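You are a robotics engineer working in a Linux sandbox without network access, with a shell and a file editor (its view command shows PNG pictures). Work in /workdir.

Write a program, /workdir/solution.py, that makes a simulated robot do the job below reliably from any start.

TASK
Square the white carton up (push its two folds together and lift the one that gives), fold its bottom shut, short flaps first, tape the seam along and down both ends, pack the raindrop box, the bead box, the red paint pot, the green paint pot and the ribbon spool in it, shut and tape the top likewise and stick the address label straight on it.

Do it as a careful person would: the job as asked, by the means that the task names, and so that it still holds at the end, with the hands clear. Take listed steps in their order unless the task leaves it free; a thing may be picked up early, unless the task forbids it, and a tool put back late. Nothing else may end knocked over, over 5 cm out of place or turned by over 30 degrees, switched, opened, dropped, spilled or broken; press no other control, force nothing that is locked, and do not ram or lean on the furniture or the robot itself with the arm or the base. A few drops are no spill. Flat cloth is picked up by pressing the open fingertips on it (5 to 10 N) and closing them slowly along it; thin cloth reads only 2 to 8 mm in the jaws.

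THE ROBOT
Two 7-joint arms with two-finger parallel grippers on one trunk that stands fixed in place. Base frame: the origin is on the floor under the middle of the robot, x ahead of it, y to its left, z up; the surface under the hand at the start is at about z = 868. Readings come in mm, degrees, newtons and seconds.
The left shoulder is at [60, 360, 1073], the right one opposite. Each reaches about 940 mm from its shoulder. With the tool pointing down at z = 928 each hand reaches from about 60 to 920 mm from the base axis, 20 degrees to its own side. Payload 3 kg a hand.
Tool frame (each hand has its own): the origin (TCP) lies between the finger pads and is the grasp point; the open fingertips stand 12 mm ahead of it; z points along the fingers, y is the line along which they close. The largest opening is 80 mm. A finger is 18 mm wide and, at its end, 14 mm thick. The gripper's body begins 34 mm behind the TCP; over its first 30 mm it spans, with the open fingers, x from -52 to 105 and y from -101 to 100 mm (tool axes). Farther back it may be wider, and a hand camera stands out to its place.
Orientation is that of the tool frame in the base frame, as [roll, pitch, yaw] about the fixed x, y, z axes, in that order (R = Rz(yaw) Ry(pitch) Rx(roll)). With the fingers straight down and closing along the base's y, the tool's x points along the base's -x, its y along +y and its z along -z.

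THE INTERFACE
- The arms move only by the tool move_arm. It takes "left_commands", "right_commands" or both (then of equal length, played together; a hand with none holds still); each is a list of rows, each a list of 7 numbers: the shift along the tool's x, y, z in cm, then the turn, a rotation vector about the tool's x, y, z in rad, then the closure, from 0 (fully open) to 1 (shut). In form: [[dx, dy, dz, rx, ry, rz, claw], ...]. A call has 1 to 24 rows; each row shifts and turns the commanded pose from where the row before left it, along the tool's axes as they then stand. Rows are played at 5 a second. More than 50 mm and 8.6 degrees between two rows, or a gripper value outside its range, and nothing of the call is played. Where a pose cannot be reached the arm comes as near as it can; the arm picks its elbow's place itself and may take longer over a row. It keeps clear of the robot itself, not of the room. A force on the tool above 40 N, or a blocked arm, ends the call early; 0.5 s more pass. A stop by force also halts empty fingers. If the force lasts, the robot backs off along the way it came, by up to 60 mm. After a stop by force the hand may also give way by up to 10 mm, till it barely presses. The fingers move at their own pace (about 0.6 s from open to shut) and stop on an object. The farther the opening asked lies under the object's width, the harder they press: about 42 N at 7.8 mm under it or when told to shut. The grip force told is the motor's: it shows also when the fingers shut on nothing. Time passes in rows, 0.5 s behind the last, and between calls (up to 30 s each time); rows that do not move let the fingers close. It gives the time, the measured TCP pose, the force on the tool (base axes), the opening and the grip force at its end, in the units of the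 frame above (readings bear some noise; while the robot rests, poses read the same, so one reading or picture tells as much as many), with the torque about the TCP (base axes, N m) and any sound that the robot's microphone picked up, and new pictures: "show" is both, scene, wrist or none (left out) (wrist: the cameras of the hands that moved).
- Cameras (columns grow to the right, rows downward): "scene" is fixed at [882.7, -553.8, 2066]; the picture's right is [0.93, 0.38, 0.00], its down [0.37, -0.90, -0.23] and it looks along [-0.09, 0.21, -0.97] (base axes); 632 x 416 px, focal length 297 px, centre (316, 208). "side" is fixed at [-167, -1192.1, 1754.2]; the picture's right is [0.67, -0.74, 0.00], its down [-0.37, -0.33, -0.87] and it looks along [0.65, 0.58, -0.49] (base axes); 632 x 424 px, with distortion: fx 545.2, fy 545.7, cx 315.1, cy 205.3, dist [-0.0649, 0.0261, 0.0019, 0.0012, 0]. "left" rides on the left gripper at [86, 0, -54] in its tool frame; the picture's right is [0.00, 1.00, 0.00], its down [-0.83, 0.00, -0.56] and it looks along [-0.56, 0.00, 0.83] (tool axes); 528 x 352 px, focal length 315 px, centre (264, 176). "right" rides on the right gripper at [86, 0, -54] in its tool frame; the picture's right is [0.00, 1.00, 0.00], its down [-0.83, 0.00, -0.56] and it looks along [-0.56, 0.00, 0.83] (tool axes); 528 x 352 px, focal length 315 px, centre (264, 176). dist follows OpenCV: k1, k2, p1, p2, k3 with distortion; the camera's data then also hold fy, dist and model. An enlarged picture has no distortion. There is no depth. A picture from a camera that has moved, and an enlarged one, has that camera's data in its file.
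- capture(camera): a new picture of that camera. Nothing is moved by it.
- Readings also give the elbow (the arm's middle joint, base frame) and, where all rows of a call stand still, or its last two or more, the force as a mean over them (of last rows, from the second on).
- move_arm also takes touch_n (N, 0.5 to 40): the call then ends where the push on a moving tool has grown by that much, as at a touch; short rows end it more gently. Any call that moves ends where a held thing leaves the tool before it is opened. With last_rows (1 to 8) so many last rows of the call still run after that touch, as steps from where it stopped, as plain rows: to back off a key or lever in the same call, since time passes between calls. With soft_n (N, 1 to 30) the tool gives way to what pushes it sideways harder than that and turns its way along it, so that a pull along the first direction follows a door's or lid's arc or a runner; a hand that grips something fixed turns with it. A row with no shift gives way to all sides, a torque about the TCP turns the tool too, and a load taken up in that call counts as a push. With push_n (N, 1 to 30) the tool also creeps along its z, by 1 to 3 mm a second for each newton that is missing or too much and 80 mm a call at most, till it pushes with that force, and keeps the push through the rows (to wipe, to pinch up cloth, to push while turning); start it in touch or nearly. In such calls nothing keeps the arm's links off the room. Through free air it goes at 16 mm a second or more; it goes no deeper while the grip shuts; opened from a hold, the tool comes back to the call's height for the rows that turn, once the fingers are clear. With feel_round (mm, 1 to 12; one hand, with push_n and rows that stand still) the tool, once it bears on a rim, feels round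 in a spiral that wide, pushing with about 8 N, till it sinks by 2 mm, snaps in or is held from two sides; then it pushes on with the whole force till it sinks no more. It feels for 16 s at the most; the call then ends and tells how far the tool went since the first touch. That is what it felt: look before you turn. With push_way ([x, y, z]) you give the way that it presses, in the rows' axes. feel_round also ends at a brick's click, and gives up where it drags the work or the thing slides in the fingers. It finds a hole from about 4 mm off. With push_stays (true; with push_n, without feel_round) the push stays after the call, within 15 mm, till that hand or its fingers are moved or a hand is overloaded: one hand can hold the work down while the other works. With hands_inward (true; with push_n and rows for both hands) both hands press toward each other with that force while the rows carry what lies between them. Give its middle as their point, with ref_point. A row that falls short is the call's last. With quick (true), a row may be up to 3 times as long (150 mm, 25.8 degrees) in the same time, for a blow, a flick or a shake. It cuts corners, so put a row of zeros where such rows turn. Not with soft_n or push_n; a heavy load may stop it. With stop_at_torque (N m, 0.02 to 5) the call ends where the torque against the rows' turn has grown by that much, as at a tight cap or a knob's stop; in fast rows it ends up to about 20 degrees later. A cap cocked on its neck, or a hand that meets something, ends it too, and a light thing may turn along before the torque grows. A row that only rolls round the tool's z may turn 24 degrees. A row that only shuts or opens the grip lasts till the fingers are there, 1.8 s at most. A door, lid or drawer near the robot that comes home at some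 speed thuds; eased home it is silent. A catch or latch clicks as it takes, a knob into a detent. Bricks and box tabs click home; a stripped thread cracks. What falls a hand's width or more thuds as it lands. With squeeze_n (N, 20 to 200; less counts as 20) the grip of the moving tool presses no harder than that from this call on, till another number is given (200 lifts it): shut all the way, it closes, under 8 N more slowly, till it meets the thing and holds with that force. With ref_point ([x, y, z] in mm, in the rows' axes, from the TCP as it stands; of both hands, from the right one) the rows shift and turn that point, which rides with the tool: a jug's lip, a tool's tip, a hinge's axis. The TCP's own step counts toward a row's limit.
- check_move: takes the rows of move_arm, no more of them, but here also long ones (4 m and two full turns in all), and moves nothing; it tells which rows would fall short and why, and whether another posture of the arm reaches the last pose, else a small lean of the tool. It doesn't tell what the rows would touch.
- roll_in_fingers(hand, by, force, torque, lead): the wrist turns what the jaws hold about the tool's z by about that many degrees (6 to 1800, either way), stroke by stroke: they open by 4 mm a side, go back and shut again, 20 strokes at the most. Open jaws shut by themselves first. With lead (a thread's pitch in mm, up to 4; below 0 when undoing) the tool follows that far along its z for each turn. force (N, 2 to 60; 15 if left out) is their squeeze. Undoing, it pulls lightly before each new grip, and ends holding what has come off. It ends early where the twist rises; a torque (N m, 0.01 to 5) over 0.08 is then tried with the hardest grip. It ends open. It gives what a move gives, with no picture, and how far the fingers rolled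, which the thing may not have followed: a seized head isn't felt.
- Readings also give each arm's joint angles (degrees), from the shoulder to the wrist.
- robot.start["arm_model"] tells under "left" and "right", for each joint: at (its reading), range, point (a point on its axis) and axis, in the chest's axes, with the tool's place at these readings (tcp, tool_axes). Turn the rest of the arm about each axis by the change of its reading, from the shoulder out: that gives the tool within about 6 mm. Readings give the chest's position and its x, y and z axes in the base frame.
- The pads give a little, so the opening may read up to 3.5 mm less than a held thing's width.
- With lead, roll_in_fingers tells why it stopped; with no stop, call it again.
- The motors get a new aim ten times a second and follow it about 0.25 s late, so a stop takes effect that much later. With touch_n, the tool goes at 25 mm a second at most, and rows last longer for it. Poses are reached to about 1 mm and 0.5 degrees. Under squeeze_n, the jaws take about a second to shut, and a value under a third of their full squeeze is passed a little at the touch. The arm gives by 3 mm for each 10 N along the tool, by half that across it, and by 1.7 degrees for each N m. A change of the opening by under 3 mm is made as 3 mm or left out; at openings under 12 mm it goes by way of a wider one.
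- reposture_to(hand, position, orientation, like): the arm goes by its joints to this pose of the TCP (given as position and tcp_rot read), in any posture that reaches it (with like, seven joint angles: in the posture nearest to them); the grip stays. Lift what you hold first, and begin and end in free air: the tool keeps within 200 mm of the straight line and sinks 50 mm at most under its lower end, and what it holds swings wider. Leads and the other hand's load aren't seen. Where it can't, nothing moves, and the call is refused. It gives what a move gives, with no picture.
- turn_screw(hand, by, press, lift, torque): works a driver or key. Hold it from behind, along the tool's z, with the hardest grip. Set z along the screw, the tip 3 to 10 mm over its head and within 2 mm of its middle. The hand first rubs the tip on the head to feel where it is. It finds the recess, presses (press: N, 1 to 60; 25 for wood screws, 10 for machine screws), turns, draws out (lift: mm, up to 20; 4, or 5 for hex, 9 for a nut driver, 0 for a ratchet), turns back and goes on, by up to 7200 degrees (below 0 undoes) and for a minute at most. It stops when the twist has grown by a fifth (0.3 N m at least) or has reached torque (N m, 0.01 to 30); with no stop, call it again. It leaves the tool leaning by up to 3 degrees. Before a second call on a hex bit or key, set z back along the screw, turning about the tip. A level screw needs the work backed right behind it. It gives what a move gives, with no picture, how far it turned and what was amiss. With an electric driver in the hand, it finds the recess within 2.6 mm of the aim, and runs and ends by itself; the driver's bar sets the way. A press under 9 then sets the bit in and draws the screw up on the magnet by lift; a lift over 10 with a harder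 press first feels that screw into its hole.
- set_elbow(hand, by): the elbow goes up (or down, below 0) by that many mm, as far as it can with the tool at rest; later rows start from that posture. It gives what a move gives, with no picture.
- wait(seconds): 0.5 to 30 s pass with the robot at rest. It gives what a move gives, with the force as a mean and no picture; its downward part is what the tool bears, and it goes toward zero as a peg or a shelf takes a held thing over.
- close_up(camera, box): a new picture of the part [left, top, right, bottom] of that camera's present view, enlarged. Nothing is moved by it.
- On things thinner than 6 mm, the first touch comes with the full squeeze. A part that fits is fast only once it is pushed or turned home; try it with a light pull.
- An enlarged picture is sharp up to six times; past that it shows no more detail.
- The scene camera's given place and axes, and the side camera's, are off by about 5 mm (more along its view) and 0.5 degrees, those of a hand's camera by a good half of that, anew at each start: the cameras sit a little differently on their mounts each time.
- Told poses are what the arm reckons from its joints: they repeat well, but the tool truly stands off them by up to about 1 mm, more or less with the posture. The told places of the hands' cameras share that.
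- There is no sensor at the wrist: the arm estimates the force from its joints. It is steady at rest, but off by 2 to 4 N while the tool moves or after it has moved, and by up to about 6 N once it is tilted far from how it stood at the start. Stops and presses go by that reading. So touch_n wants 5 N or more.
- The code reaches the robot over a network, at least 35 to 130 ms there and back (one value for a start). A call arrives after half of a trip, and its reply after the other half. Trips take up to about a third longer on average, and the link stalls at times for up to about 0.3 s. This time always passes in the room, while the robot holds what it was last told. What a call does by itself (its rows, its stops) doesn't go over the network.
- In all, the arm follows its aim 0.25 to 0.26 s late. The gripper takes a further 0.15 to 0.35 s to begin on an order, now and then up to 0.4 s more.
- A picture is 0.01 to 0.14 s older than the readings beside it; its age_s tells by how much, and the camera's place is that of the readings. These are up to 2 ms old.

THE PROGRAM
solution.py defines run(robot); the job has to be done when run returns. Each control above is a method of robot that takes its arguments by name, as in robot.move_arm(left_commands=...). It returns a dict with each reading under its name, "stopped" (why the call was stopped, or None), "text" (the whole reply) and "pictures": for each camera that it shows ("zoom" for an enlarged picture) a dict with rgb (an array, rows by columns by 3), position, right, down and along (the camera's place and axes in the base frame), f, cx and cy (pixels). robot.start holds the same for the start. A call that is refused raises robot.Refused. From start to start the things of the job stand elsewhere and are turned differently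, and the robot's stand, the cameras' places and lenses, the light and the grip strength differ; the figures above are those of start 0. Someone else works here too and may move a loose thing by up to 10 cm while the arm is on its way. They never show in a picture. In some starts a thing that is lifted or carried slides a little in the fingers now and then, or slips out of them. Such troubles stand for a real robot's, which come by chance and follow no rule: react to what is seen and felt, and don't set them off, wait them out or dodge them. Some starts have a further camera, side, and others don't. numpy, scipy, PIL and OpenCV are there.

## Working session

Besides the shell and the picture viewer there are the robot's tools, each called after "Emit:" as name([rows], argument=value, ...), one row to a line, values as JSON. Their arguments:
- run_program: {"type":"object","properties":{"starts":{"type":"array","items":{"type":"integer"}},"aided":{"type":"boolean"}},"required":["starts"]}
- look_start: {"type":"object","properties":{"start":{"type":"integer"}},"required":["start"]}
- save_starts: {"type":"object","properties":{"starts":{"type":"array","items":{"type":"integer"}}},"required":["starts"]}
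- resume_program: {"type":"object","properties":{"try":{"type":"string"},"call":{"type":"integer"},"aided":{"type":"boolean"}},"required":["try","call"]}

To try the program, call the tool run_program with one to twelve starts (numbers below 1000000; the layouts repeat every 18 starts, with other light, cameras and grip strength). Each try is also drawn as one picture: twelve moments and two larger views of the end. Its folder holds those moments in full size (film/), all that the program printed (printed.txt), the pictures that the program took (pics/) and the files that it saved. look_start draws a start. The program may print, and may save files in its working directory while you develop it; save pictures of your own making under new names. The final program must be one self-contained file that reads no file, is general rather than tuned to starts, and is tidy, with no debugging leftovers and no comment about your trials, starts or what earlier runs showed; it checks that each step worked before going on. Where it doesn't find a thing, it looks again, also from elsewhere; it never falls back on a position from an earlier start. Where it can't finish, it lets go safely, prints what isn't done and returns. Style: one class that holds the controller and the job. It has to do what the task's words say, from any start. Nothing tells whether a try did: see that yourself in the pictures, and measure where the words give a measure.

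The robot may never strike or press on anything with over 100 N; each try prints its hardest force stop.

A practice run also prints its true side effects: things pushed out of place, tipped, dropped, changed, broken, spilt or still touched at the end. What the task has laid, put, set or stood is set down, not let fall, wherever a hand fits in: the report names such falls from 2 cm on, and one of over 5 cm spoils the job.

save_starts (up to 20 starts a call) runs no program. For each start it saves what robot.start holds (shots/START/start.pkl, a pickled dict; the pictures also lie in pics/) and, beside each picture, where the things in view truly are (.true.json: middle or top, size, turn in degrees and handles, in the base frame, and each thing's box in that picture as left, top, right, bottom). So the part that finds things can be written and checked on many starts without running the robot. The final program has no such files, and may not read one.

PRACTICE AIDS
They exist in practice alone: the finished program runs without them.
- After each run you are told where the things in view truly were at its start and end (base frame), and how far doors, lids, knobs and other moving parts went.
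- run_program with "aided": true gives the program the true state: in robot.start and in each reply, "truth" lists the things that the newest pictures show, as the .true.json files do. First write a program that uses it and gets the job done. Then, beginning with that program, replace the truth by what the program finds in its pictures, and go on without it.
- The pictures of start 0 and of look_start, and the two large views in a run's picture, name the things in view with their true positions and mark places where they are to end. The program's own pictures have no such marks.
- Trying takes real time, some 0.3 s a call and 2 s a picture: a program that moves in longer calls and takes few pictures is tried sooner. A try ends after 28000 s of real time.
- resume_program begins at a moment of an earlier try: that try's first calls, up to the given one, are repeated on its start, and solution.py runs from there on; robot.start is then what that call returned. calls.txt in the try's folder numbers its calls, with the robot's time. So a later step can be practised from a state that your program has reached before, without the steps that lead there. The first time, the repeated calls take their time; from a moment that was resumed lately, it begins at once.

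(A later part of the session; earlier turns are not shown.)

```bash
cd /workdir/dev; sed -n 274,330p job.py; echo ------; cat job2.py
```

```text
        def push():
            return (self.force("left") - self.force("right")) @ across / 2

        before, gone = push(), 0
        while gone < limit:
            missing = newtons - (push() - before)
            if missing <= 0:
                return True
            step = float(np.clip(missing * 0.16, 0.5, 2))
            self.shift(left=-across * step, right=across * step)
            gone += step
        return False

    def carry(self, middle, yaw, roll, tilt=0, mm=25):
        """Moves what is pinched between the hands; at roll 0 their cameras are on top."""
        half = self.pinch_half
        ways = {}
        for hand in HANDS:
            R = turn(Z, yaw) @ turn(Y, roll) @ frame(-SIDE[hand] * Y, Z) @ turn(Y, -tilt)
            tip = middle + turn(Z, yaw) @ Y * SIDE[hand] * (half + 9 * abs(sincos(tilt)[0]))
            ways[hand] = [(tip - TIP * R[:, 2], R)]
        self.must(mm=mm, deg=6, **ways)

    def pinch_middle(self):
        tips = [self.aim[hand][0] + TIP * self.aim[hand][1][:, 2] for hand in HANDS]
        return (tips[0] + tips[1]) / 2, norm(tips[0] - tips[1]) / 2

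    def lower_pinched(self, across):
        """Sets what is pinched down on the bench and draws the hands back."""
        before = self.force("left")[2] + self.force("right")[2]
        for _ in range(14):
            self.shift(left=-1.5 * Z, right=-1.5 * Z)
            if self.force("left")[2] + self.force("right")[2] - before > 5:
                break
        self.pinch_half = None
        self.shift(mm=3, left=9 * across, right=-9 * across)
        self.shift(left=50 * across + 30 * Z, right=-50 * across + 30 * Z)

    def stand_up(self):
        """Stands the tube on its top flaps, and bends it past square once so that it stays."""
        middle, self.pinch_half = self.pinch_middle()
        goal = vec(self.edge + 120, self.station[0][1], BENCH)
        held = goal + vec(PINCH - HALF_WIDE, 0, 146 + 9)
        self.carry(vec(middle[0], middle[1], held[2] + 110), self.flat[1], -90)
        self.carry(held + 110 * Z, 0, 0)
        self.carry(held, 0, 0)
        bends = [sincos(angle) for angle in (10, 20, 30, 40, 30, 20, 10, 0)]
        self.must(mm=15, **{hand: [(self.aim[hand][0] + SHORT_HINGE * vec((side - 1) * s, side * (c - 1), 0),)
                                   for s, c in bends] for hand, side in SIDE.items()})
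        self.lower_pinched(Y)
        self.carton, self.top = (goal, 90), TOP_UPTURNED

    def erect(self):
        for _ in range(3):
            self.clear_bench()
            self.slide_flat()
            if self.attempt(self.square_up):
------

    # ------------------------------------------------------ turning and packing

    def turn_over(self):
        """Pinches the carton by its long walls and rolls it onto its taped bottom."""
        middle, yaw = self.carton
        across = turn(Z, yaw) @ Y
        high = vec(min(middle[0], 560), middle[1], BENCH + 265)
        self.pinch_half = HALF_WIDE + 70
        for roll, tilt in ((-90, 0), (-180, -35)):
            self.carry(high, yaw, roll, tilt, mm=40)
        self.pinch_half = HALF_WIDE + 25
        held = middle + (TOP_UPTURNED + 2 - TURN_PINCH) * Z
        self.carry(held + 60 * Z, yaw, -180, -35)
        self.pinch_half = HALF_WIDE + 4
        self.carry(held, yaw, -180, -35)
        if not self.squeeze(across, 10, 16):
            raise Stuck("the carton was not felt between the hands")
        self.pinch_half = self.pinch_middle()[1] - 9 * sincos(35)[0]
        self.carry(held + 40 * Z, yaw, -180, -35, mm=12)
        for roll, tilt in ((-180, -35), (-180, 0), (-90, 0), (0, 0), (0, 40)):
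            self.carry(high, yaw, roll, tilt)
        self.carry(middle + (TURN_PINCH + 60) * Z, yaw, 0, 40)
        self.carry(middle + (TURN_PINCH + 8) * Z, yaw, 0, 40, mm=12)
        self.lower_pinched(across)
        self.top, self.flaps = TOP_UPRIGHT, OPEN
        self.shift(left=40 * across + 140 * Z, right=-40 * across + 140 * Z)

    def put_in(self, name):
        """Takes a thing into the carton; where the way in is blocked, back to where it lay."""
        (x, y), yaw, under = PACKED[name][:3]
        _, lay, lay_yaw, span = self.take(name, ("left",), packing=True)
        height = lay[2] - BENCH
        p = self.at(x, y, FLOOR + under + height - self.top)
        if (self.travel("left", p, self.carton[1] + yaw) and self.holds("left", span)
                and self.move(options={"touch_n": 12}, left=[(p + 14 * Z,)])):
            self.set_down("left", p, span)
            if name == "bead box":
                z = FLOOR + height + 2 - self.top
                self.must(mm=8, left=[(self.at(x, 18, z),)] + [(None, None, 0)] * 4
                          + [(self.at(x, 42, z),), (self.at(x, 38, z),)] + [(None, None, span + 10)] * 4)
        elif self.holds("left", span):
            self.travel("left", lay, lay_yaw)
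            self.set_down("left", lay, span)
        else:
            self.things[name] = vec(*self.aim["left"][0][:2], BENCH), 0

    def pack(self, name):
        for _ in range(4):
            self.attempt(lambda: self.put_in(name))
            self.rise("left", OVER_FLAPS)
            if self.lies_inside(name):
                del self.things[name]
                return
            self.place_carton(self.packing, OPEN)
        raise Stuck(f"could not get the {name} into the carton")

    # --------------------------------------------------------------- labelling

    def clear_feeder(self):
        """Slides the shut carton out of the low way that the hand takes to the label."""
        lane = outline(*self.label, -245, 0, -30, 30), outline(*self.label, -165, 0, -60, 115)
        others = self.feeder_outline(), outline(*self.gun, -155, 160, -65, 65)

        def body(p):
            return outline(p, self.carton[1], -HALF_LONG, HALF_LONG, -HALF_WIDE, HALF_WIDE)

        def worth(step):
            start, goal = self.carton[0], self.carton[0] + step
            return min(min(gap(body(goal), part) for part in lane) - 12,
                       min(gap(body(start + k * step), other) for k in (0.3, 0.6, 1) for other in others) - 12,
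                       goal[0] - self.edge - 100, self.left_end - goal[1] - 230,
                       spare("left", goal + vec(48, LABEL_PLACE, 160)) - 8, 0) - norm(step) / 50

        for _ in range(3):
            middle, yaw = self.carton
            if min(gap(body(middle), part) for part in lane) > 0:
                return
            step = max((vec(x, y, 0) for x in range(-100, 61, 10) for y in range(-150, 401, 10)), key=worth)
            top = middle + (self.top + 2) * Z
            self.drag("left", top, yaw, top + step, yaw, 80)
            self.carton = middle + step, yaw
            self.find_carton()

    def peel_label(self):
        """Pinches the label's overhanging end and draws it off the feeder."""
        for _ in range(3):
            self.find_label()
            middle, yaw = self.label
            M = turn(Z, yaw)

            def at(x, z, opening=None, slope=38):
                return middle + M @ vec(x - 60, 0, z), M @ frame(turn(Y, slope) @ X, Y), opening

            self.must(left=self.swing("left", at(-90, 170)[0], yaw - 90, 40) + [at(-80, 120, slope=60), at(-50, 40)])
            self.must(mm=6, left=[at(-20, 2), at(4, 4), at(8, 19, 30), at(11, 24, 14)] + [(None, None, 0)] * 5)
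            self.must(mm=8, left=[at(16, 42), at(26, 70), at(30, 100), at(10, 140)])
            self.must(left=[at(-70, 170)] * 3)
            if share([self.view("left")], "paper", self.label_shape((middle[0], middle[1], yaw))) < 0.3:
                return
            self.must(left=[at(-90, 170, 40, 90)])
        raise Stuck("could not peel the label off")

    def stick_label(self):
        """Lays the label lengthwise on the left flap, far end first, and presses it down all over."""
        s, c = sincos(45)

        def crease_at(x, z):
            """The stiff piece in the jaws ends there."""
            return self.at(x - 41 * c, LABEL_PLACE, z + 2 + 41 * s, frame(turn(Y, 45) @ X, Y))

        self.must(left=[crease_at(20, 110)])
        self.must(mm=6, left=[crease_at(20, 76)] + [crease_at(58 - 80 * sincos(a)[1], 80 * sincos(a)[0])
                                                   for a in (55, 40, 30, 20, 10, 4)])
        if self.feel("left", -Z, 5, 24) is None:
            raise Stuck("the label did not meet the carton")
        self.jaws("left", 12)
        self.shift(mm=5, left=turn(Z, self.carton[1]) @ vec(-40, 0, 14))
        self.must(left=[self.at(-50, LABEL_PLACE, 70, down(-90)), self.at(48, LABEL_PLACE, 50, down(), 54)])
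        for opening in (54, 0):
            self.must(left=[self.at(48, LABEL_PLACE, 12, down(), opening, back=TIP)] * 4)
            self.must(mm=5, left=[self.at(48, LABEL_PLACE, 5, down(), back=TIP)])
            gone = self.feel("left", -Z, 12, 18)
            if gone is None:
                raise Stuck("the label was not felt")
            self.must(mm=8, left=[self.at(x, LABEL_PLACE, z, down(), back=TIP) for x in (48, 24, 0, -24, -48)
                                  for z in (10, 5 - gone, 5 - gone, 5 - gone, 10)])
        self.rise("left", self.at(0, 0, 120)[2])

    def put_label_on(self):
        self.clear_feeder()
        self.peel_label()
        self.stick_label()
        self.find_carton()
        if not self.label_shows():
            raise Stuck("the label is not seen on the carton")

    # ----------------------------------------------------------------- the job

    def work(self):
        steps = [("square the carton up", self.survey, self.choose_places, self.erect),
                 ("fold its bottom shut", self.fold_shut),
                 ("tape its bottom", self.tape),
                 ("turn it over", self.turn_over, self.clear_bench, lambda: self.place_carton(self.packing, OPEN)),
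                 *((f"pack the {name}", lambda name=name: self.pack(name)) for name in THINGS),
                 ("fold its top shut", self.fold_shut),
                 ("tape its top", self.tape),
                 ("stick the label on", self.put_label_on)]
        while steps and self.attempt(*steps[0][1:]):
            del steps[0]
        if steps:
            self.attempt(self.withdraw)
            print("Not done:", "; ".join(step[0] for step in steps))
        else:
            print("The carton is packed, taped and labelled.")
```

```bash
cd /workdir/dev; cat see.py; echo -----; cat aid.py; echo ----; cat stages.py; cat b.py; cat g3.py; cat kin.py
```

```text
    # ------------------------------------------------------------------ seeing

    def view(self, hand):
        """A picture from that hand's camera; its colours are logarithms, balanced on the bench's wood."""
        shot = self.robot.capture(camera=hand)["pictures"][hand]
        rgb = cv2.GaussianBlur(shot["rgb"].astype(np.float32), (0, 0), 0.8) + 4
        hsv = cv2.cvtColor(rgb / 255, cv2.COLOR_RGB2HSV)
        wood = (abs(hsv[..., 0] - 37) < 12) & (abs(hsv[..., 1] - 0.48) < 0.17)
        if wood.mean() > 0.12:
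            self.wood[hand] = np.median(rgb[wood & (hsv[..., 2] >= np.median(hsv[wood, 2]))], axis=0)
        logs = np.log(rgb / self.wood[hand] * vec(1.26, 1, 0.66)).astype(np.float32)
        tool, free = self.pose(hand)[1], np.ones(wood.shape, np.float32)
        free[FINGER_ROW:] = 0
        return SimpleNamespace(
            hand=hand, tool=tool, eye=vec(*shot["position"]) + tool @ self.mount[hand],
            axes=np.array([shot["right"], shot["down"], shot["along"]]), focus=shot["f"],
            centre=vec(shot["cx"], shot["cy"]) - 0.5, free=free,
            red=logs[..., 0] - logs[..., 1], blue=logs[..., 2] - logs[..., 1],
            light=np.log(rgb.max(axis=2) / self.wood[hand][0]).astype(np.float32))

    def mount_offset(self, hand, views):
        """How far the camera sits from where it is taken to be, by the open fingers' black pads."""
        view = views[-1]
        dark = np.max([each.light for each in views], axis=0) < -1
        dark[:FINGER_ROW - 10] = False
        labels, count = ndimage.label(ndimage.binary_opening(dark, np.ones((5, 5))))
        pads = sorted((np.argwhere(labels == k + 1) for k in range(count)), key=len)[-2:]
        if len(pads) < 2:
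            return np.zeros(3)
        first, second = sorted(pads, key=lambda pad: pad[0, 1])
        a, b = first[:, 1].max() + 0.5, second[:, 1].min() - 0.5
        pixel = vec((a + b) / 2, (first[0, 0] + second[0, 0]) / 2 - 0.5)
        seen = vec(*(pixel - view.centre), view.focus) * 2 * PAD_CORNER[1] / max(b - a, 1)
        offset = PAD_CORNER * vec(1, 0, 1) - view.tool.T @ view.axes.T @ seen - CAMERA
        return offset - self.mount[hand] if norm(offset) < 25 else np.zeros(3)

    def peak(self, views, colours, height, size, region):
        """The place in the region (x0, x1, y0, y1) where a patch of that size has most of the colours."""
        xs, ys = np.arange(region[0], region[1], 3.0), np.arange(region[2], region[3], 3.0)
        grid = np.stack(np.meshgrid(xs, ys, [BENCH + height], indexing="ij"), axis=-1)[:, :, 0]
        seen = sum(sample(view, view.free, grid) for view in views)
        plan = 1
        for rank, colour in enumerate(colours):
            amount = sum(sample(view, shade(view, colour), grid) for view in views) / np.maximum(seen, 1)
            amount = cv2.GaussianBlur(amount, (0, 0), size / 9, borderType=cv2.BORDER_CONSTANT)
            plan = plan * (np.minimum(amount, 0.25) + 0.05 if rank else amount)
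        return grid[np.unravel_index(plan.argmax(), plan.shape)][:2]

    def see_edge(self, views):
        """x of the bench's front edge; its face reaches 30 mm down."""
        xs = np.arange(300.0, 700, 2)
        grid = np.stack(np.meshgrid(xs, np.arange(-600.0, 300, 6), [BENCH - 30], indexing="ij"), axis=-1)[:, :, 0]
        seen = sum(sample(view, view.free, grid) for view in views).sum(axis=1)
        top = sum(sample(view, np.maximum(shade(view, "wood"), shade(view, "paper")), grid) for view in views)
        return float(xs[np.cumsum((top.sum(axis=1) - 0.6 * seen)[::-1])[::-1].argmax()])

    def see_left_end(self, views):
        ys = np.arange(0.0, 560, 3)
        grid = np.stack(np.meshgrid(np.arange(180.0, 430, 6) + self.edge, ys, [BENCH]), axis=-1)[:, :, 0]
        brown = sum(sample(view, shade(view, "brown") - 0.45 * view.free, grid) for view in views)
        return float(ys[np.cumsum(brown.sum(axis=1)[::-1])[::-1].argmax()])

    def flat_shape(self, p):
        return [block(p, p[2], FLAT, BENCH + 3, BENCH + 10)]

    def gun_shape(self, p):
        """Its red hub and handle."""
        return [drum(p[:2] + (turn(Z, p[2]) @ GUN_ROLL)[:2], 36, BENCH + 53, BENCH + 54),
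                block(p, p[2], (-152, -23, -25, -5), BENCH + 16, BENCH + 43)]

    def label_shape(self, p):
        return [block(p, p[2], LABEL, BENCH + LABEL_HEIGHT, BENCH + LABEL_HEIGHT)]

    def carton_shape(self, p):
        """After x, y, yaw and skew come the angles of the flaps that stand up: long ones first."""
        M = turn(Z, p[2]) @ np.column_stack([X, turn(Z, p[3]) @ Y, Z])
        solids = [block(0 * Z, 0, (-HALF_LONG, HALF_LONG, -HALF_WIDE, HALF_WIDE), -self.top, 0)]
        for out, angle in zip((Y, -Y, X, -X), p[4:]):
            s, c = sincos(angle)
            reach, half = (LONG_HINGE, 114) if out[1] else (SHORT_HINGE, 98)
            solids.append(np.array([out * (reach - s * up + c * thick) + Z * (c * up + s * thick - 4 * abs(out[0]))
                                    + vec(-out[1], out[0], 0) * along
                                    for up in (0, FLAP) for thick in (-1.8, 1.8) for along in (-half, half)]))
        return [solid @ M.T + (p[0], p[1], BENCH + self.top) for solid in solids]

    def see_flat(self, views):
        x, y = self.peak(views, ["white"], 10, 300, (self.edge, self.edge + 340, -800, 200))
        p = fit(views, {"white": 2}, self.flat_shape,
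                [(x, y + dy, yaw) for dy in (40, 100, 160) for yaw in (-15, 0, 15)], (25, 25, 6))
        return (vec(p[0], p[1], BENCH), p[2]) if share(views, "white", self.flat_shape(p)) > 0.85 else None

    def see_gun(self, views):
        def by_hub(p):
            return vec(*(p[:2] - (turn(Z, p[2]) @ GUN_ROLL)[:2]), p[2])

        x, y = self.peak(views, ["red"], 53, 70, (self.edge, self.edge + 400, -950, -300))
        p = by_hub(fit(views, {"red": 2}, lambda p: self.gun_shape(by_hub(p)),
                       [(x, y, yaw) for yaw in range(-90, 91, 4)], (8, 8, 3)))
        return (vec(p[0], p[1], BENCH + 29), p[2]) if share(views, "red", self.gun_shape(p)) > 0.7 else None

    def see_label(self, views):
        """The white sheet on the dark feeder."""
        x, y = self.peak(views, ["dark"], 45, 150, (self.edge + 150, self.edge + 500, -300, 350))
        z = BENCH + LABEL_HEIGHT
        rough = fit(views, {"dark": 2, "white": 1}, lambda p: [block(p, p[2], FEEDER, BENCH, z)],
                    [(x + dx, y + dy, yaw) for dx in range(-60, 61, 20) for dy in (-30, 0, 30) for yaw in (-30, 0, 30)],
                    (15, 15, 10))
        p = fit(views, {"paper": 2}, self.label_shape,
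                [(rough[0], rough[1], wrap(rough[2] + by, 90)) for by in range(-30, 31, 10)], (10, 10, 6))
        found = share(views, "paper", self.label_shape(p)) > 0.65 and norm(rough[:2] - p[:2]) < 45
        return (vec(p[0], p[1], z), p[2]) if found else None

    def see_thing(self, name, views, region, base=0):
        """By its colour; its white sticker hardly counts, and a pot has the colour on its lid alone."""
        width, length, height, is_round = THINGS[name]
        bottom, top, count = BENCH + base, BENCH + base + height, 2 if is_round else 3

        def shape(p):
            if is_round:
                return [drum(p, width / 2, top - 10 if "pot" in name else bottom, top)]
            return [block(p, p[2], (-length / 2, length / 2, -width / 2, width / 2), bottom, top)]

        x, y = self.peak(views, [COLOURS[name], "white"], base + height - 8, length, region)
        guesses = [(x + dx, y + dy, yaw)[:count] for dx in (-10, 0, 10) for dy in (-10, 0, 10)
                   for yaw in ([0] if is_round else range(-90, 90, 20))]
        p = fit(views, {COLOURS[name]: 2, "white": 1.1}, shape, guesses, (5, 5, 10)[:count])
        found = share(views, COLOURS[name], shape(p)) > 0.25
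        return (vec(p[0], p[1], BENCH), 0 if is_round else p[2]) if found else None

    def see_carton(self, views):
        """Near where it was: its place, its skew and the angles of its flaps."""
        (x, y, _), yaw = self.carton
        guesses = [(x + dx, y + dy, yaw + by, 0) for dx in (-80, -40, 0, 40, 80) for dy in (-80, -40, 0, 40, 80)
                   for by in (-15, 0, 15)]
        p = fit(views, {"white": 2}, lambda p: self.carton_shape([*p, *self.flaps]), guesses, (15, 15, 6, 6))
        p = vec(*p, *self.flaps)
        if self.flaps == AJAR:
            p = fit(views, {"white": 2}, self.carton_shape, [(*p[:4], *pair) for pair in itertools.product((-15, 47, 88), repeat=2)], (4, 4, 2, 2, 6, 6))
        self.views = views
        found = share(views, "white", self.carton_shape(p)) > 0.7
        return ((vec(p[0], p[1], BENCH), p[2]), p[3], p[4:]) if found else None

    def stayed(self, place, shape, colour, *hands):
        """Whether a thing still lies under the hands that are about to take it."""
        views, before = [self.view(hand) for hand in hands], vec(*place[0][:2], place[1])
        p = fit(views, {colour: 2}, shape, [before], (8, 8, 3))
        return share(views, colour, shape(p)) > 0.6 and (abs(p - before) < (16, 12, 5)).all()

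    def patch(self, xs, ys, zs):
        """A block in the carton's frame."""
        return [np.array([self.at(*corner) for corner in itertools.product(xs, ys, zs)])]

    def tape_shows(self):
        """All along the seam, and on the near end, which the right hand's camera faces."""
        pieces = [self.patch((x, x + 50), (-10, 10), (2,)) for x in (-100, -50, 0, 50)]
        return (all(share(self.views, "tape", piece) > 0.7 for piece in pieces)
                and share(self.views[1:], "tape", self.patch((-HALF_LONG,), (-10, 10), (-40, -20))) > 0.5)

    def label_shows(self):
        """Its print makes the flap's light uneven."""
        grid = np.array([[self.at(x, LABEL_PLACE + y, 2) for x in range(-50, 51, 2)] for y in range(-20, 40, 2)])
        return all(sample(view, view.light, grid).std() > 0.04 for view in self.views)

    def lies_inside(self, name):
        """Looks down into the open carton for a thing's colour, from where the hand is and then from all sides."""
        inside = self.patch((-110, 110), (-95, 95), (-self.top, -40))
        for yaw in (None, 90, -90):
            if yaw:
                self.travel("left", self.carton[0], self.carton[1] + yaw, 80)
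            self.move(left=[(None,)] * 2)
            view = self.view("left")
            if cover([view], [shade(view, COLOURS[name])], inside)[0] > 150:
                return True
        return False

    # ----------------------------------------------------------------- looking

    def look(self, target, pitch, distance, **azimuths):
        """Views of a point by the named hands, looking along their azimuths, `pitch` off the vertical."""
        ways = {}
        for hand, way in azimuths.items():
            M, (s, c) = turn(Z, way), sincos(pitch)
            R = M @ turn(Y, CAMERA_PITCH - pitch - 8) @ down()
            p = (target[hand] if isinstance(target, dict) else target) - distance * M @ vec(s, 0, -c) - R @ CAMERA
            ways[hand] = self.swing(hand, p, way, 80)[:-1] + [(p, R, 80)] * 3
        self.move(**ways)
        return [self.view(hand) for hand in azimuths]

    def search(self, what, see, target, pitch, distance, **azimuths):
        """Looks at where a thing was, then from farther off and from other sides."""
        both = HANDS if len(azimuths) > 1 else ()
        for farther, aside in ((0, 0), (120, 0), (120, 20), (120, -20)):
            self.park(*both)
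            views = self.look(target, pitch, distance + farther,
                              **{hand: way + aside for hand, way in azimuths.items()})
            self.park(*both)
            found = see(views)
            if found:
                return found
        raise Stuck(f"could not find the {what}")

    def survey(self):
        """Finds the bench's edge and everything on it, and where the cameras sit on the hands."""
        self.park(*HANDS)
        views = []
        for aside in (0, 170, -170):
            for x, y, pitch, distance, way in ((500, 0, 24, 480, 0), (700, 0, 44, 590, 0), (560, 130, 24, 500, 20)):
                targets = {"left": vec(x, 60 + y + aside, BENCH), "right": vec(x, -480 + y + aside, BENCH)}
                views += self.look(targets, pitch, distance, left=way, right=way)
            for hand in HANDS:
                own = [view for view in views if view.hand == hand]
                offset = self.mount_offset(hand, own)
                self.mount[hand] = self.mount[hand] + offset
                for view in own:
                    view.eye += view.tool @ offset
            self.edge = self.see_edge(views)
            self.left_end = self.see_left_end(views)
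            self.flat, self.gun, self.label = self.see_flat(views), self.see_gun(views), self.see_label(views)
            region = (self.edge, self.edge + 450, -330, self.left_end)
            self.things = {name: self.see_thing(name, views, region) for name in THINGS}
            places = {"carton": self.flat, "tape gun": self.gun, "label": self.label, **self.things}
            missing = [name for name, place in places.items() if place is None]
            if not missing:
                return
        raise Stuck("could not find the " + ", the ".join(missing))

    def find_flat(self):
        middle = self.flat[0] + turn(Z, self.flat[1]) @ vec(0, -100, 0)
        self.flat = self.search("flat carton", self.see_flat, middle, 34, 480, left=-50, right=45)

    def find_carton(self):
        """Tells the angles of its flaps."""
        for _ in range(3):
            before = self.carton[0]
            self.carton, self.skew, angles = self.search(
                "carton", self.see_carton, before + 60 * Z, 42, 500, left=-50, right=50)
            if norm(self.carton[0] - before) < 40:
                break
        return angles

    def find_gun(self):
        for _ in range(3):
            before, yaw = self.gun
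            self.gun = self.search("tape gun", self.see_gun, before - turn(Z, yaw) @ X * 30, 22, 310, right=yaw)
            if norm(self.gun[0] - before) < 25:
                return

    def find_label(self):
        self.label = self.search("label", self.see_label, self.label[0], 42, 340, left=azimuth("left", self.label[0]))

    def find_thing(self, name, hand):
        """Looks where it was, then along the bench."""
        self.park(*(other for other in HANDS if other != hand))
        self.rise(hand, BENCH + 125 if self.carton is None else OVER_FLAPS)
        for middle in [self.things[name][0]] + [vec(self.edge + 180, y, BENCH) for y in (200, -100)]:
            with contextlib.suppress(Stuck):
                self.things[name] = self.search(name, lambda views: self.see_thing(name, views, around(middle, 220)),
                                                middle, 30, 420, **{hand: azimuth(hand, middle)})
                return
        raise Stuck(f"could not find the {name}")
-----

import pickle, base64, os, traceback
from PIL import Image
np.set_printoptions(precision=1,suppress=True,linewidth=170)
_log=open('log.txt','w')
def log(*a): print(*a,file=_log,flush=True)
EDGES=[510,425,432,435,385,372,375,488,385,470,437,452,520,490,385,485,430,430]
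LABELS=[(858,50),(765,21),(763,29),(816,-88),(754,-50),(730,12),(749,120),(808,100),(708,-50),(871,-29),(753,78),(808,100),(870,48),(808,150),(786,-31),(772,88),(805,-76),(758,150)]
class Tap:
    def __init__(s,robot,owner): s.r=robot; s.o=owner; s.start=robot.start; s.Refused=robot.Refused
    def __getattr__(s,name):
        f=getattr(s.r,name)
        def g(**k):
            r=f(**k); s.o.note(name,r,k); return r
        return g
class Dev(Packer):
    def __init__(s,robot):
        s.truth={}; s.time=robot.start.get('time_s',0); s.n=0
        for t in robot.start.get('truth') or []: s.truth[t['name']]=t
        super().__init__(Tap(robot,s))
    def note(s,name,r,k):
        for t in r.get('truth') or []:
            n=t['name']; o=s.truth.get(n); s.truth[n]=t
            if o and 'centre' in t and ('white carton' not in n or n=='white carton'):
                c=vec(*t['centre']); d=c-o['centre']; near={h:norm(vec(*r.get(h+'_position',s.reply[h+'_position']))-c) for h in HANDS}
                if norm(d)>7 and (n!='white carton' and min(near.values())>90 or min(near.values())>260 and abs(d[2])<50) and (n not in THINGS or n in s.things) and n!='address label' and 'cardboard' not in n: log('NOTE moved',n,d,'to',c,'tilt',t.get('tilt'),'hands',np.array(list(near.values())).astype(int))
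        s.time=r.get('time_s',s.time); s.last=r
        if name not in('move_arm','reposture_to','set_elbow'): return
        who=[f.name for f in traceback.extract_stack() if f.name not in('g','note','move','must','shift','run','work','<module>','_run_code','_run_module_code','run_path','_run_module_as_main','<lambda>')][-2:]
        o=f"{r['time_s']:.0f} {'.'.join(who)}"
        for h in HANDS:
            if h+'_commands' in k or k.get('hand')==h:
                q=vec(*r[h+'_joint angles']); m=np.minimum(q-vec(-164,-99,-164,6,-164,-33,-209),vec(164,99,164,174,164,179,119)-q)
                o+=f" {h[0].upper()}{np.round(r[h+'_position']).astype(int)} F{np.round(r[h+'_ft_force']).astype(int)} w{r[h+'_gripper_width']:.0f}"+(f' q{m.argmin()+1}!{m.min():.0f}' if m.min()<8 else '')
                if name=='reposture_to' or 'roll_tape' in who or 'elbow' in name or getattr(s,'verbose',0): o+=f" q{q.astype(int)} e{np.round(r[h+'_elbow']).astype(int)}"
        if r.get('heard'): o+=' heard='+r['heard']
        if r.get('stopped'): o+=' STOP '+str(r['stopped'])[:80]
        for l in r['text'].split('\n'):
            if 'short by' in l: o+=' SHORT '+l[l.find('(row'):][:90]
        log(o+' |'+s.ptxt())
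    def ptxt(s):
        o=''
        for n,t in s.truth.items():
            if n=='white carton': o=f" C{np.array(t['centre']).astype(int)} y{t['yaw']:.0f} t{t['tilt']}"+o
            elif 'now' in t and abs(t['now'])>2.5 and n.split()[2:] not in(['back','wall'],['right','wall']): o+=' '+''.join(w[0] for w in n.split()[2:4])+f"{t['now']:.0f}"
        return o
    def snap(s,name,p=None,mm=600,cam='side'):
        if cam not in s.cams: return
        c=s.cams[cam]; H,W=c['shape']
        p=s.at(0,0,0) if p is None else p; d=p-c['position']; z=d@c['along']
        u=c['cx']+c['f']*(d@c['right'])/z; v=c['cy']+c['f']*(d@c['down'])/z; w=min(mm/2*c['f']/z,H*.74)
        u=np.clip(u,w,W-w); v=np.clip(v,w/1.5,H-w/1.5)
        r=s.robot.close_up(camera=cam,box=[int(u-w),int(v-w/1.5),int(u+w),int(v+w/1.5)])
        Image.fromarray(r['pictures']['zoom']['rgb']).save(f'a{s.time:04.0f}_{name}.png')
    def refresh(s):
        for c in s.cams: s.robot.capture(camera=c)
    def checkpoint(s,name):
        st={k:v for k,v in s.__dict__.items() if k not in('robot','reply','last','fresh','views','lastview')}
        pickle.dump(st,open(f'state_{name}.pkl','wb')); log(f'== {name} t={s.time}')
    def tr(s,kind):
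        T=s.truth; M=lambda y:turn(Z,y)
        if kind in THINGS: t=T[kind]; return vec(*t['centre']),t['yaw']+90,(.01 if THINGS[kind][3] else 180)
        if kind=='gun': t=T['red tape gun']; return vec(*t['centre']),t['yaw'],360
        if kind=='label': t=T['address label']; return vec(*t['centre']),t['yaw']+90,360
        if kind=='flat': t=T['white carton left wall']; yaw=T['white carton inside']['yaw']+90; return vec(*T['white carton inside']['top'])+M(yaw)@X*40,yaw,360
        if kind=='carton':
            W={n:s.fresh.get('white carton'+n) for n in('',' back wall',' left wall',' right wall')}; c=s.carton[0]; o=[]
            for n,t in W.items():
                if t and 'yaw' in t:
                    long=n in('',' back wall'); yaw=t['yaw']+(0 if long else 90); yaw=s.carton[1]+wrap(yaw-s.carton[1],180); q=vec(*t['centre']); d=M(yaw)@(Y if long else X)
                    o.append([*(q-d*np.sign(d@(q-c))*(101.7 if long else 116.7)),yaw])
            o=np.mean(o,0); return o[:3],o[3],180
    def view(s,hand):
        v=super().view(hand); v.rgb=s.last['pictures'][hand]['rgb']; v.shot={k:x for k,x in s.last['pictures'][hand].items()}; v.truth=s.last.get('truth'); v.wood=s.wood[hand]; s.lastview=v; return v
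    def rec(s,kind,views,found,args=()):
        try:
            s.fresh={t['name']:t for v in views for t in v.truth}; c,yaw,per=s.tr(kind)
            e=None if found is None else (*(found[0]-c)[:2],wrap(found[1]-yaw,per))
        except Exception as x: c=yaw=None; e=None if found is None else 'no truth '+repr(x)[:40]+str([n[13:] for n in s.fresh if 'carton' in n] if kind=='carton' else '')[:80]
        log('SEE',kind,len(views),np.array(e) if isinstance(e,tuple) else e,None if found is None else (found[0][:2],round(float(found[1]),1)))
        s.dump(kind,views,args,(c,yaw)); return found
    def see_flat(s,v): return s.rec('flat',v,super().see_flat(v))
    def see_gun(s,v): return s.rec('gun',v,super().see_gun(v))
    def see_label(s,v): return s.rec('label',v,super().see_label(v))
    def see_carton(s,v):
        r=super().see_carton(v); s.rec('carton',v,r and r[0],(s.flaps,))
        if r: log('SKEW',round(r[1],1),r[2],s.ptxt())
        return r
    def see_thing(s,n,v,*a): return s.rec(n,v,super().see_thing(n,v,*a),a)
    def stayed(s,place,shape,colour,*hands):
        V=[s.view(h) for h in hands]; b=vec(*place[0][:2],place[1]); q=fit(V,{colour:2},shape,[b],(8,8,3)); s.dump('stayed',V,(place,colour)); sh=share(V,colour,shape(q))
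        r=sh>.6 and (abs(q-b)<(16,12,5)).all(); log('STAYED' if r else 'NOTE not stayed',colour,q-b,round(sh,2)); return r
    def tape_shows(s):
        r=super().tape_shows(); s.dump('tape',s.views,()); s.snap('taped',None,450)
        if not r: log('NOTE tape does not show')
        return r
    def lies_inside(s,n):
        r=super().lies_inside(n); v=s.lastview; s.dump('packed',[v],(n,)); t=s.truth.get(n)
        if t: log('PACKED' if r else 'NOTE not inside',n,turn(Z,-s.carton[1])@(vec(*t['centre'])-s.carton[0]),t['yaw'],t.get('tilt'))
        return r
    def attempt(s,*steps):
        try:
            for f in steps: f()
        except (Stuck,s.robot.Refused) as e:
            log('NOTE setback',e); s.snap('setback',s.aim['right'][0]*.5+s.aim['left'][0]*.5-100*Z,800); return False
        return True
    def dump(s,kind,views,args,true=(None,None)):
        s.nv=getattr(s,'nv',0)+1
        pickle.dump(dict(kind=kind,views=[dict(hand=v.hand,shot=v.shot,tool=v.tool,wood=v.wood) for v in views],args=args,true=true,state={k:s.__dict__[k] for k in('edge','top','carton','mount','things','gun','label')}),open(f'v{s.nv:03d}_{kind.replace(" ","")}.pkl','wb'))
def run(robot):
    s=KIND(robot); names=[n for n,_ in STAGES]; first=0
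    s.cams={k:{**{a:(np.array(b) if isinstance(b,list) else b) for a,b in p.items() if a!='rgb'},'shape':p['rgb'].shape[:2]} for k,p in robot.start.get('pictures',{}).items() if k in('scene','side')}
    if STATE:
        s.__dict__.update(pickle.loads(base64.b64decode(STATE))); first=names.index(FROM if FROM!="end" else s.next); s.reply=robot.wait(seconds=.5); s.refresh()
    for name,f in STAGES[first:]:
        s.checkpoint(name)
        try: f(s)
        except (Stuck,robot.Refused) as e:
            log('STUCK',name,e); print('STUCK',name,e); s.snap('stuck',s.aim['right'][0],800); return
        s.next=(names+[None])[names.index(name)+1]
        if name==UNTIL: break
    s.checkpoint('end')
----
def _plan(s): s.survey(); s.choose_places(); log('edge',s.edge,s.left_end,'station',s.station,'square',s.squaring[0],'pack',s.packing[0],'mount',s.mount)
def _pack(s):
    for n in THINGS: s.pack(n)
def _label(s):
    s.put_label_on(); s.dump('labelled',s.views,()); s.snap('label',None,450)
    t=s.truth.get('address label')
    if t: log('label',round(t['yaw']-s.carton[1]+90,1),t['tilt'],t['foot_top_z'],turn(Z,-s.carton[1])@(vec(*t['centre'])-s.at(0,0,0)))
STAGES=[('plan',_plan),('erect',lambda s:s.erect()),('shut',lambda s:s.fold_shut()),('tape',lambda s:s.tape()),('flip',lambda s:s.turn_over()),('aside',lambda s:(s.clear_bench(),s.place_carton(s.packing,OPEN))),('pack',_pack),
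 ('shut2',lambda s:s.fold_shut()),('tape2',lambda s:s.tape()),('label',_label)]
# usage: b.py KIND UNTIL [run FROM]
import sys,glob,base64,pickle,os,py_compile
kind,until=sys.argv[1:3]; state=None; frm=None
if len(sys.argv)>3:
    run=sorted(glob.glob('/workdir/runs/*'))[-1] if sys.argv[3]=='-' else glob.glob(f'/workdir/runs/{sys.argv[3]}'+('' if '_' in sys.argv[3] else '*'))[0]; frm=sys.argv[4]
    raw=open(f'{run}/state_{frm}.pkl','rb').read(); state=base64.b64encode(raw).decode(); t=pickle.loads(raw)['time']
    n=[int(l.split()[0]) for l in open(run+'/calls.txt') if float(l.split()[1])<=t+.01][-1]; print('resume',os.path.basename(run),n)
src=''.join(open(f).read() for f in ('head.py','job.py','job2.py','see.py','aid.py','stages.py') if os.path.exists(f))
open('../solution.py','w').write(src+f'KIND={kind}\nUNTIL={until!r}\nFROM={frm!r}\nSTATE={state!r}\n'); py_compile.compile('../solution.py',doraise=True)
import kin,pickle,sys
from w3 import *
st=pickle.load(open('/workdir/shots/8/start.pkl','rb')); arm=kin.Arm(st,'right'); left=kin.Arm(st,'left')
p=Packer.__new__(Packer); p.top=TOP_UPRIGHT; p.carton=vec(570,-184,BENCH),11
for tag,w in (('beside',p.roller_at(-20,-20,45,y=-270)),('mid',p.roller_at(70,30,65,y=-150)),('behind',p.roller_at(ON_END+10,26,72)),('far',p.roller_at(ON_END+9,-58,90)),('top0',p.roller_at(100,12,86)),('top',p.roller_at(-20,12,86)),('near',p.roller_at(-ON_END-9,-16,27))):
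    S=arm.sols(w[0],w[1],60); R=[]
    for q in S:
        t,M,J,W=arm.fk(q); R.append((*J[3],*np.degrees(q),arm.margin(q).min()))
    R=np.array(R); R=R[R[:,1].argsort()]; print(tag,w[0],w[1][:,2]); 
    R=R[(R[:,2]>1060)&(R[:,8]>-10)]
    print(R[::max(1,len(R)//7)].round().astype(int))
print(np.degrees(arm.lo),np.degrees(arm.hi))
from lib import *
class Arm:
    def __init__(s,start,h):
        m=start['arm_model'][h]; s.h=h
        s.c=A(*start['chest position']); s.at=np.radians(m['at']); s.lo,s.hi=np.radians(m['range']).T
        s.P=np.array(m['point'])+s.c; s.W=np.array([unit(a) for a in m['axis']]); s.t=A(*m['tcp'])+s.c
        s.R=Rot.from_matrix(np.array(m['tool_axes']).T).as_matrix()
        s.K=np.array([[[0,-w[2],w[1]],[w[2],0,-w[0]],[-w[1],w[0],0]] for w in s.W]); s.K2=s.K@s.K
    def fk(s,q):
        d=q-s.at; E=np.eye(3)+np.sin(d)[:,None,None]*s.K+(1-np.cos(d))[:,None,None]*s.K2
        R=np.eye(3); t=np.zeros(3); P=np.empty((7,3)); W=np.empty((7,3))
        for i in range(7):
            P[i]=R@s.P[i]+t; W[i]=R@s.W[i]
            R=R@E[i]; t=P[i]-R@s.P[i]
        return R@s.t+t,R@s.R,P,W
    def ik(s,p,R,q,it=30,margin=3,centre=0.0):
        q=q.copy(); lo=s.lo+math.radians(margin); hi=s.hi-math.radians(margin)
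        for k in range(it):
            t,M,P,W=s.fk(q)
            e=np.r_[(p-t)/300,Rot.from_matrix(R@M.T).as_rotvec()]
            if np.abs(e).max()<5e-4 and (k>2 or not centre): break
            J=np.vstack([np.cross(W,t-P).T/300,W.T])
            free=np.ones(7)
            for _ in range(3):
                Jf=J*free; G=Jf.T@np.linalg.inv(Jf@Jf.T+2e-4*np.eye(6)); dq=G@e
                if centre and k<3:
                    u=(q-(lo+hi)/2)/(hi-lo)*2; dq=dq+(np.eye(7)-G@Jf)@(-centre*u**5*free)
                bad=((q+dq<lo)&(dq<0)|(q+dq>hi)&(dq>0))&(free>0)&((q<=lo+1e-3)|(q>=hi-1e-3))
                if not bad.any(): break
                free[bad]=0
            q=np.clip(q+dq*min(1,.3/(np.abs(dq).max()+1e-9)),lo,hi)
        t,M,P,W=s.fk(q)
        return q,np.linalg.norm(p-t),math.degrees(Rot.from_matrix(R@M.T).magnitude())
    def margin(s,q): return np.degrees(np.minimum(q-s.lo,s.hi-q))
    def sols(s,p,R,n=40,seed=0):
        rng=np.random.default_rng(seed); out=[]
        for i in range(n):
            q,e,a=s.ik(p,R,s.lo+(s.hi-s.lo)*rng.uniform(.1,.9,7),60)
            if e<1 and a<.5: out.append(q)
        return out
    def follow(s,q,poses,centre=.15):
        p,R=s.fk(q)[:2]; qs=[q]; worst=0
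        for p1,R1 in poses:
            rv=Rot.from_matrix(R.T@R1).as_rotvec(); k=max(1,int(max(np.linalg.norm(p1-p)/30,np.linalg.norm(rv)/.12))+1)
            for j in range(1,k+1):
                q,e,a=s.ik(p+(p1-p)*j/k,R@Rot.from_rotvec(rv*j/k).as_matrix(),q,centre=centre); worst=max(worst,e+3*a); qs.append(q)
            p,R=p1,R1
        return np.array(qs),worst
if __name__=='__main__':
    st=pickle.load(open('../shots/8/start.pkl','rb')); a=Arm(st,'right')
    for q in ([45.9,-21.8,-54.9,111.0,-125.5,-8.0,-56.2],[-14.6,19.2,-19.3,110.1,72.7,119.3,0.4]): print(a.fk(np.radians(q))[0],a.fk(np.radians(q))[2][[2,3]])
    for q4 in (6,20,27,60,150,165,174):
        q=a.at.copy(); q[3]=math.radians(q4); P=a.fk(q)[2]; print(q4,np.linalg.norm(P[4]-P[0]))
    exec(open('gun.py').read())
    G=rot(Z,10); p=A(569,-716,897)+G@GRIP
    qs,w=a.follow(a.at,[(p+A(0,0,100),G@DOWN),(p,G@DOWN),(p+A(0,0,150),G@DOWN),(A(500,-600,1150),G@DOWN),tool_for(A(680,-430,960),gunR(180,45))]); print(np.degrees(qs[-1]),w)
```

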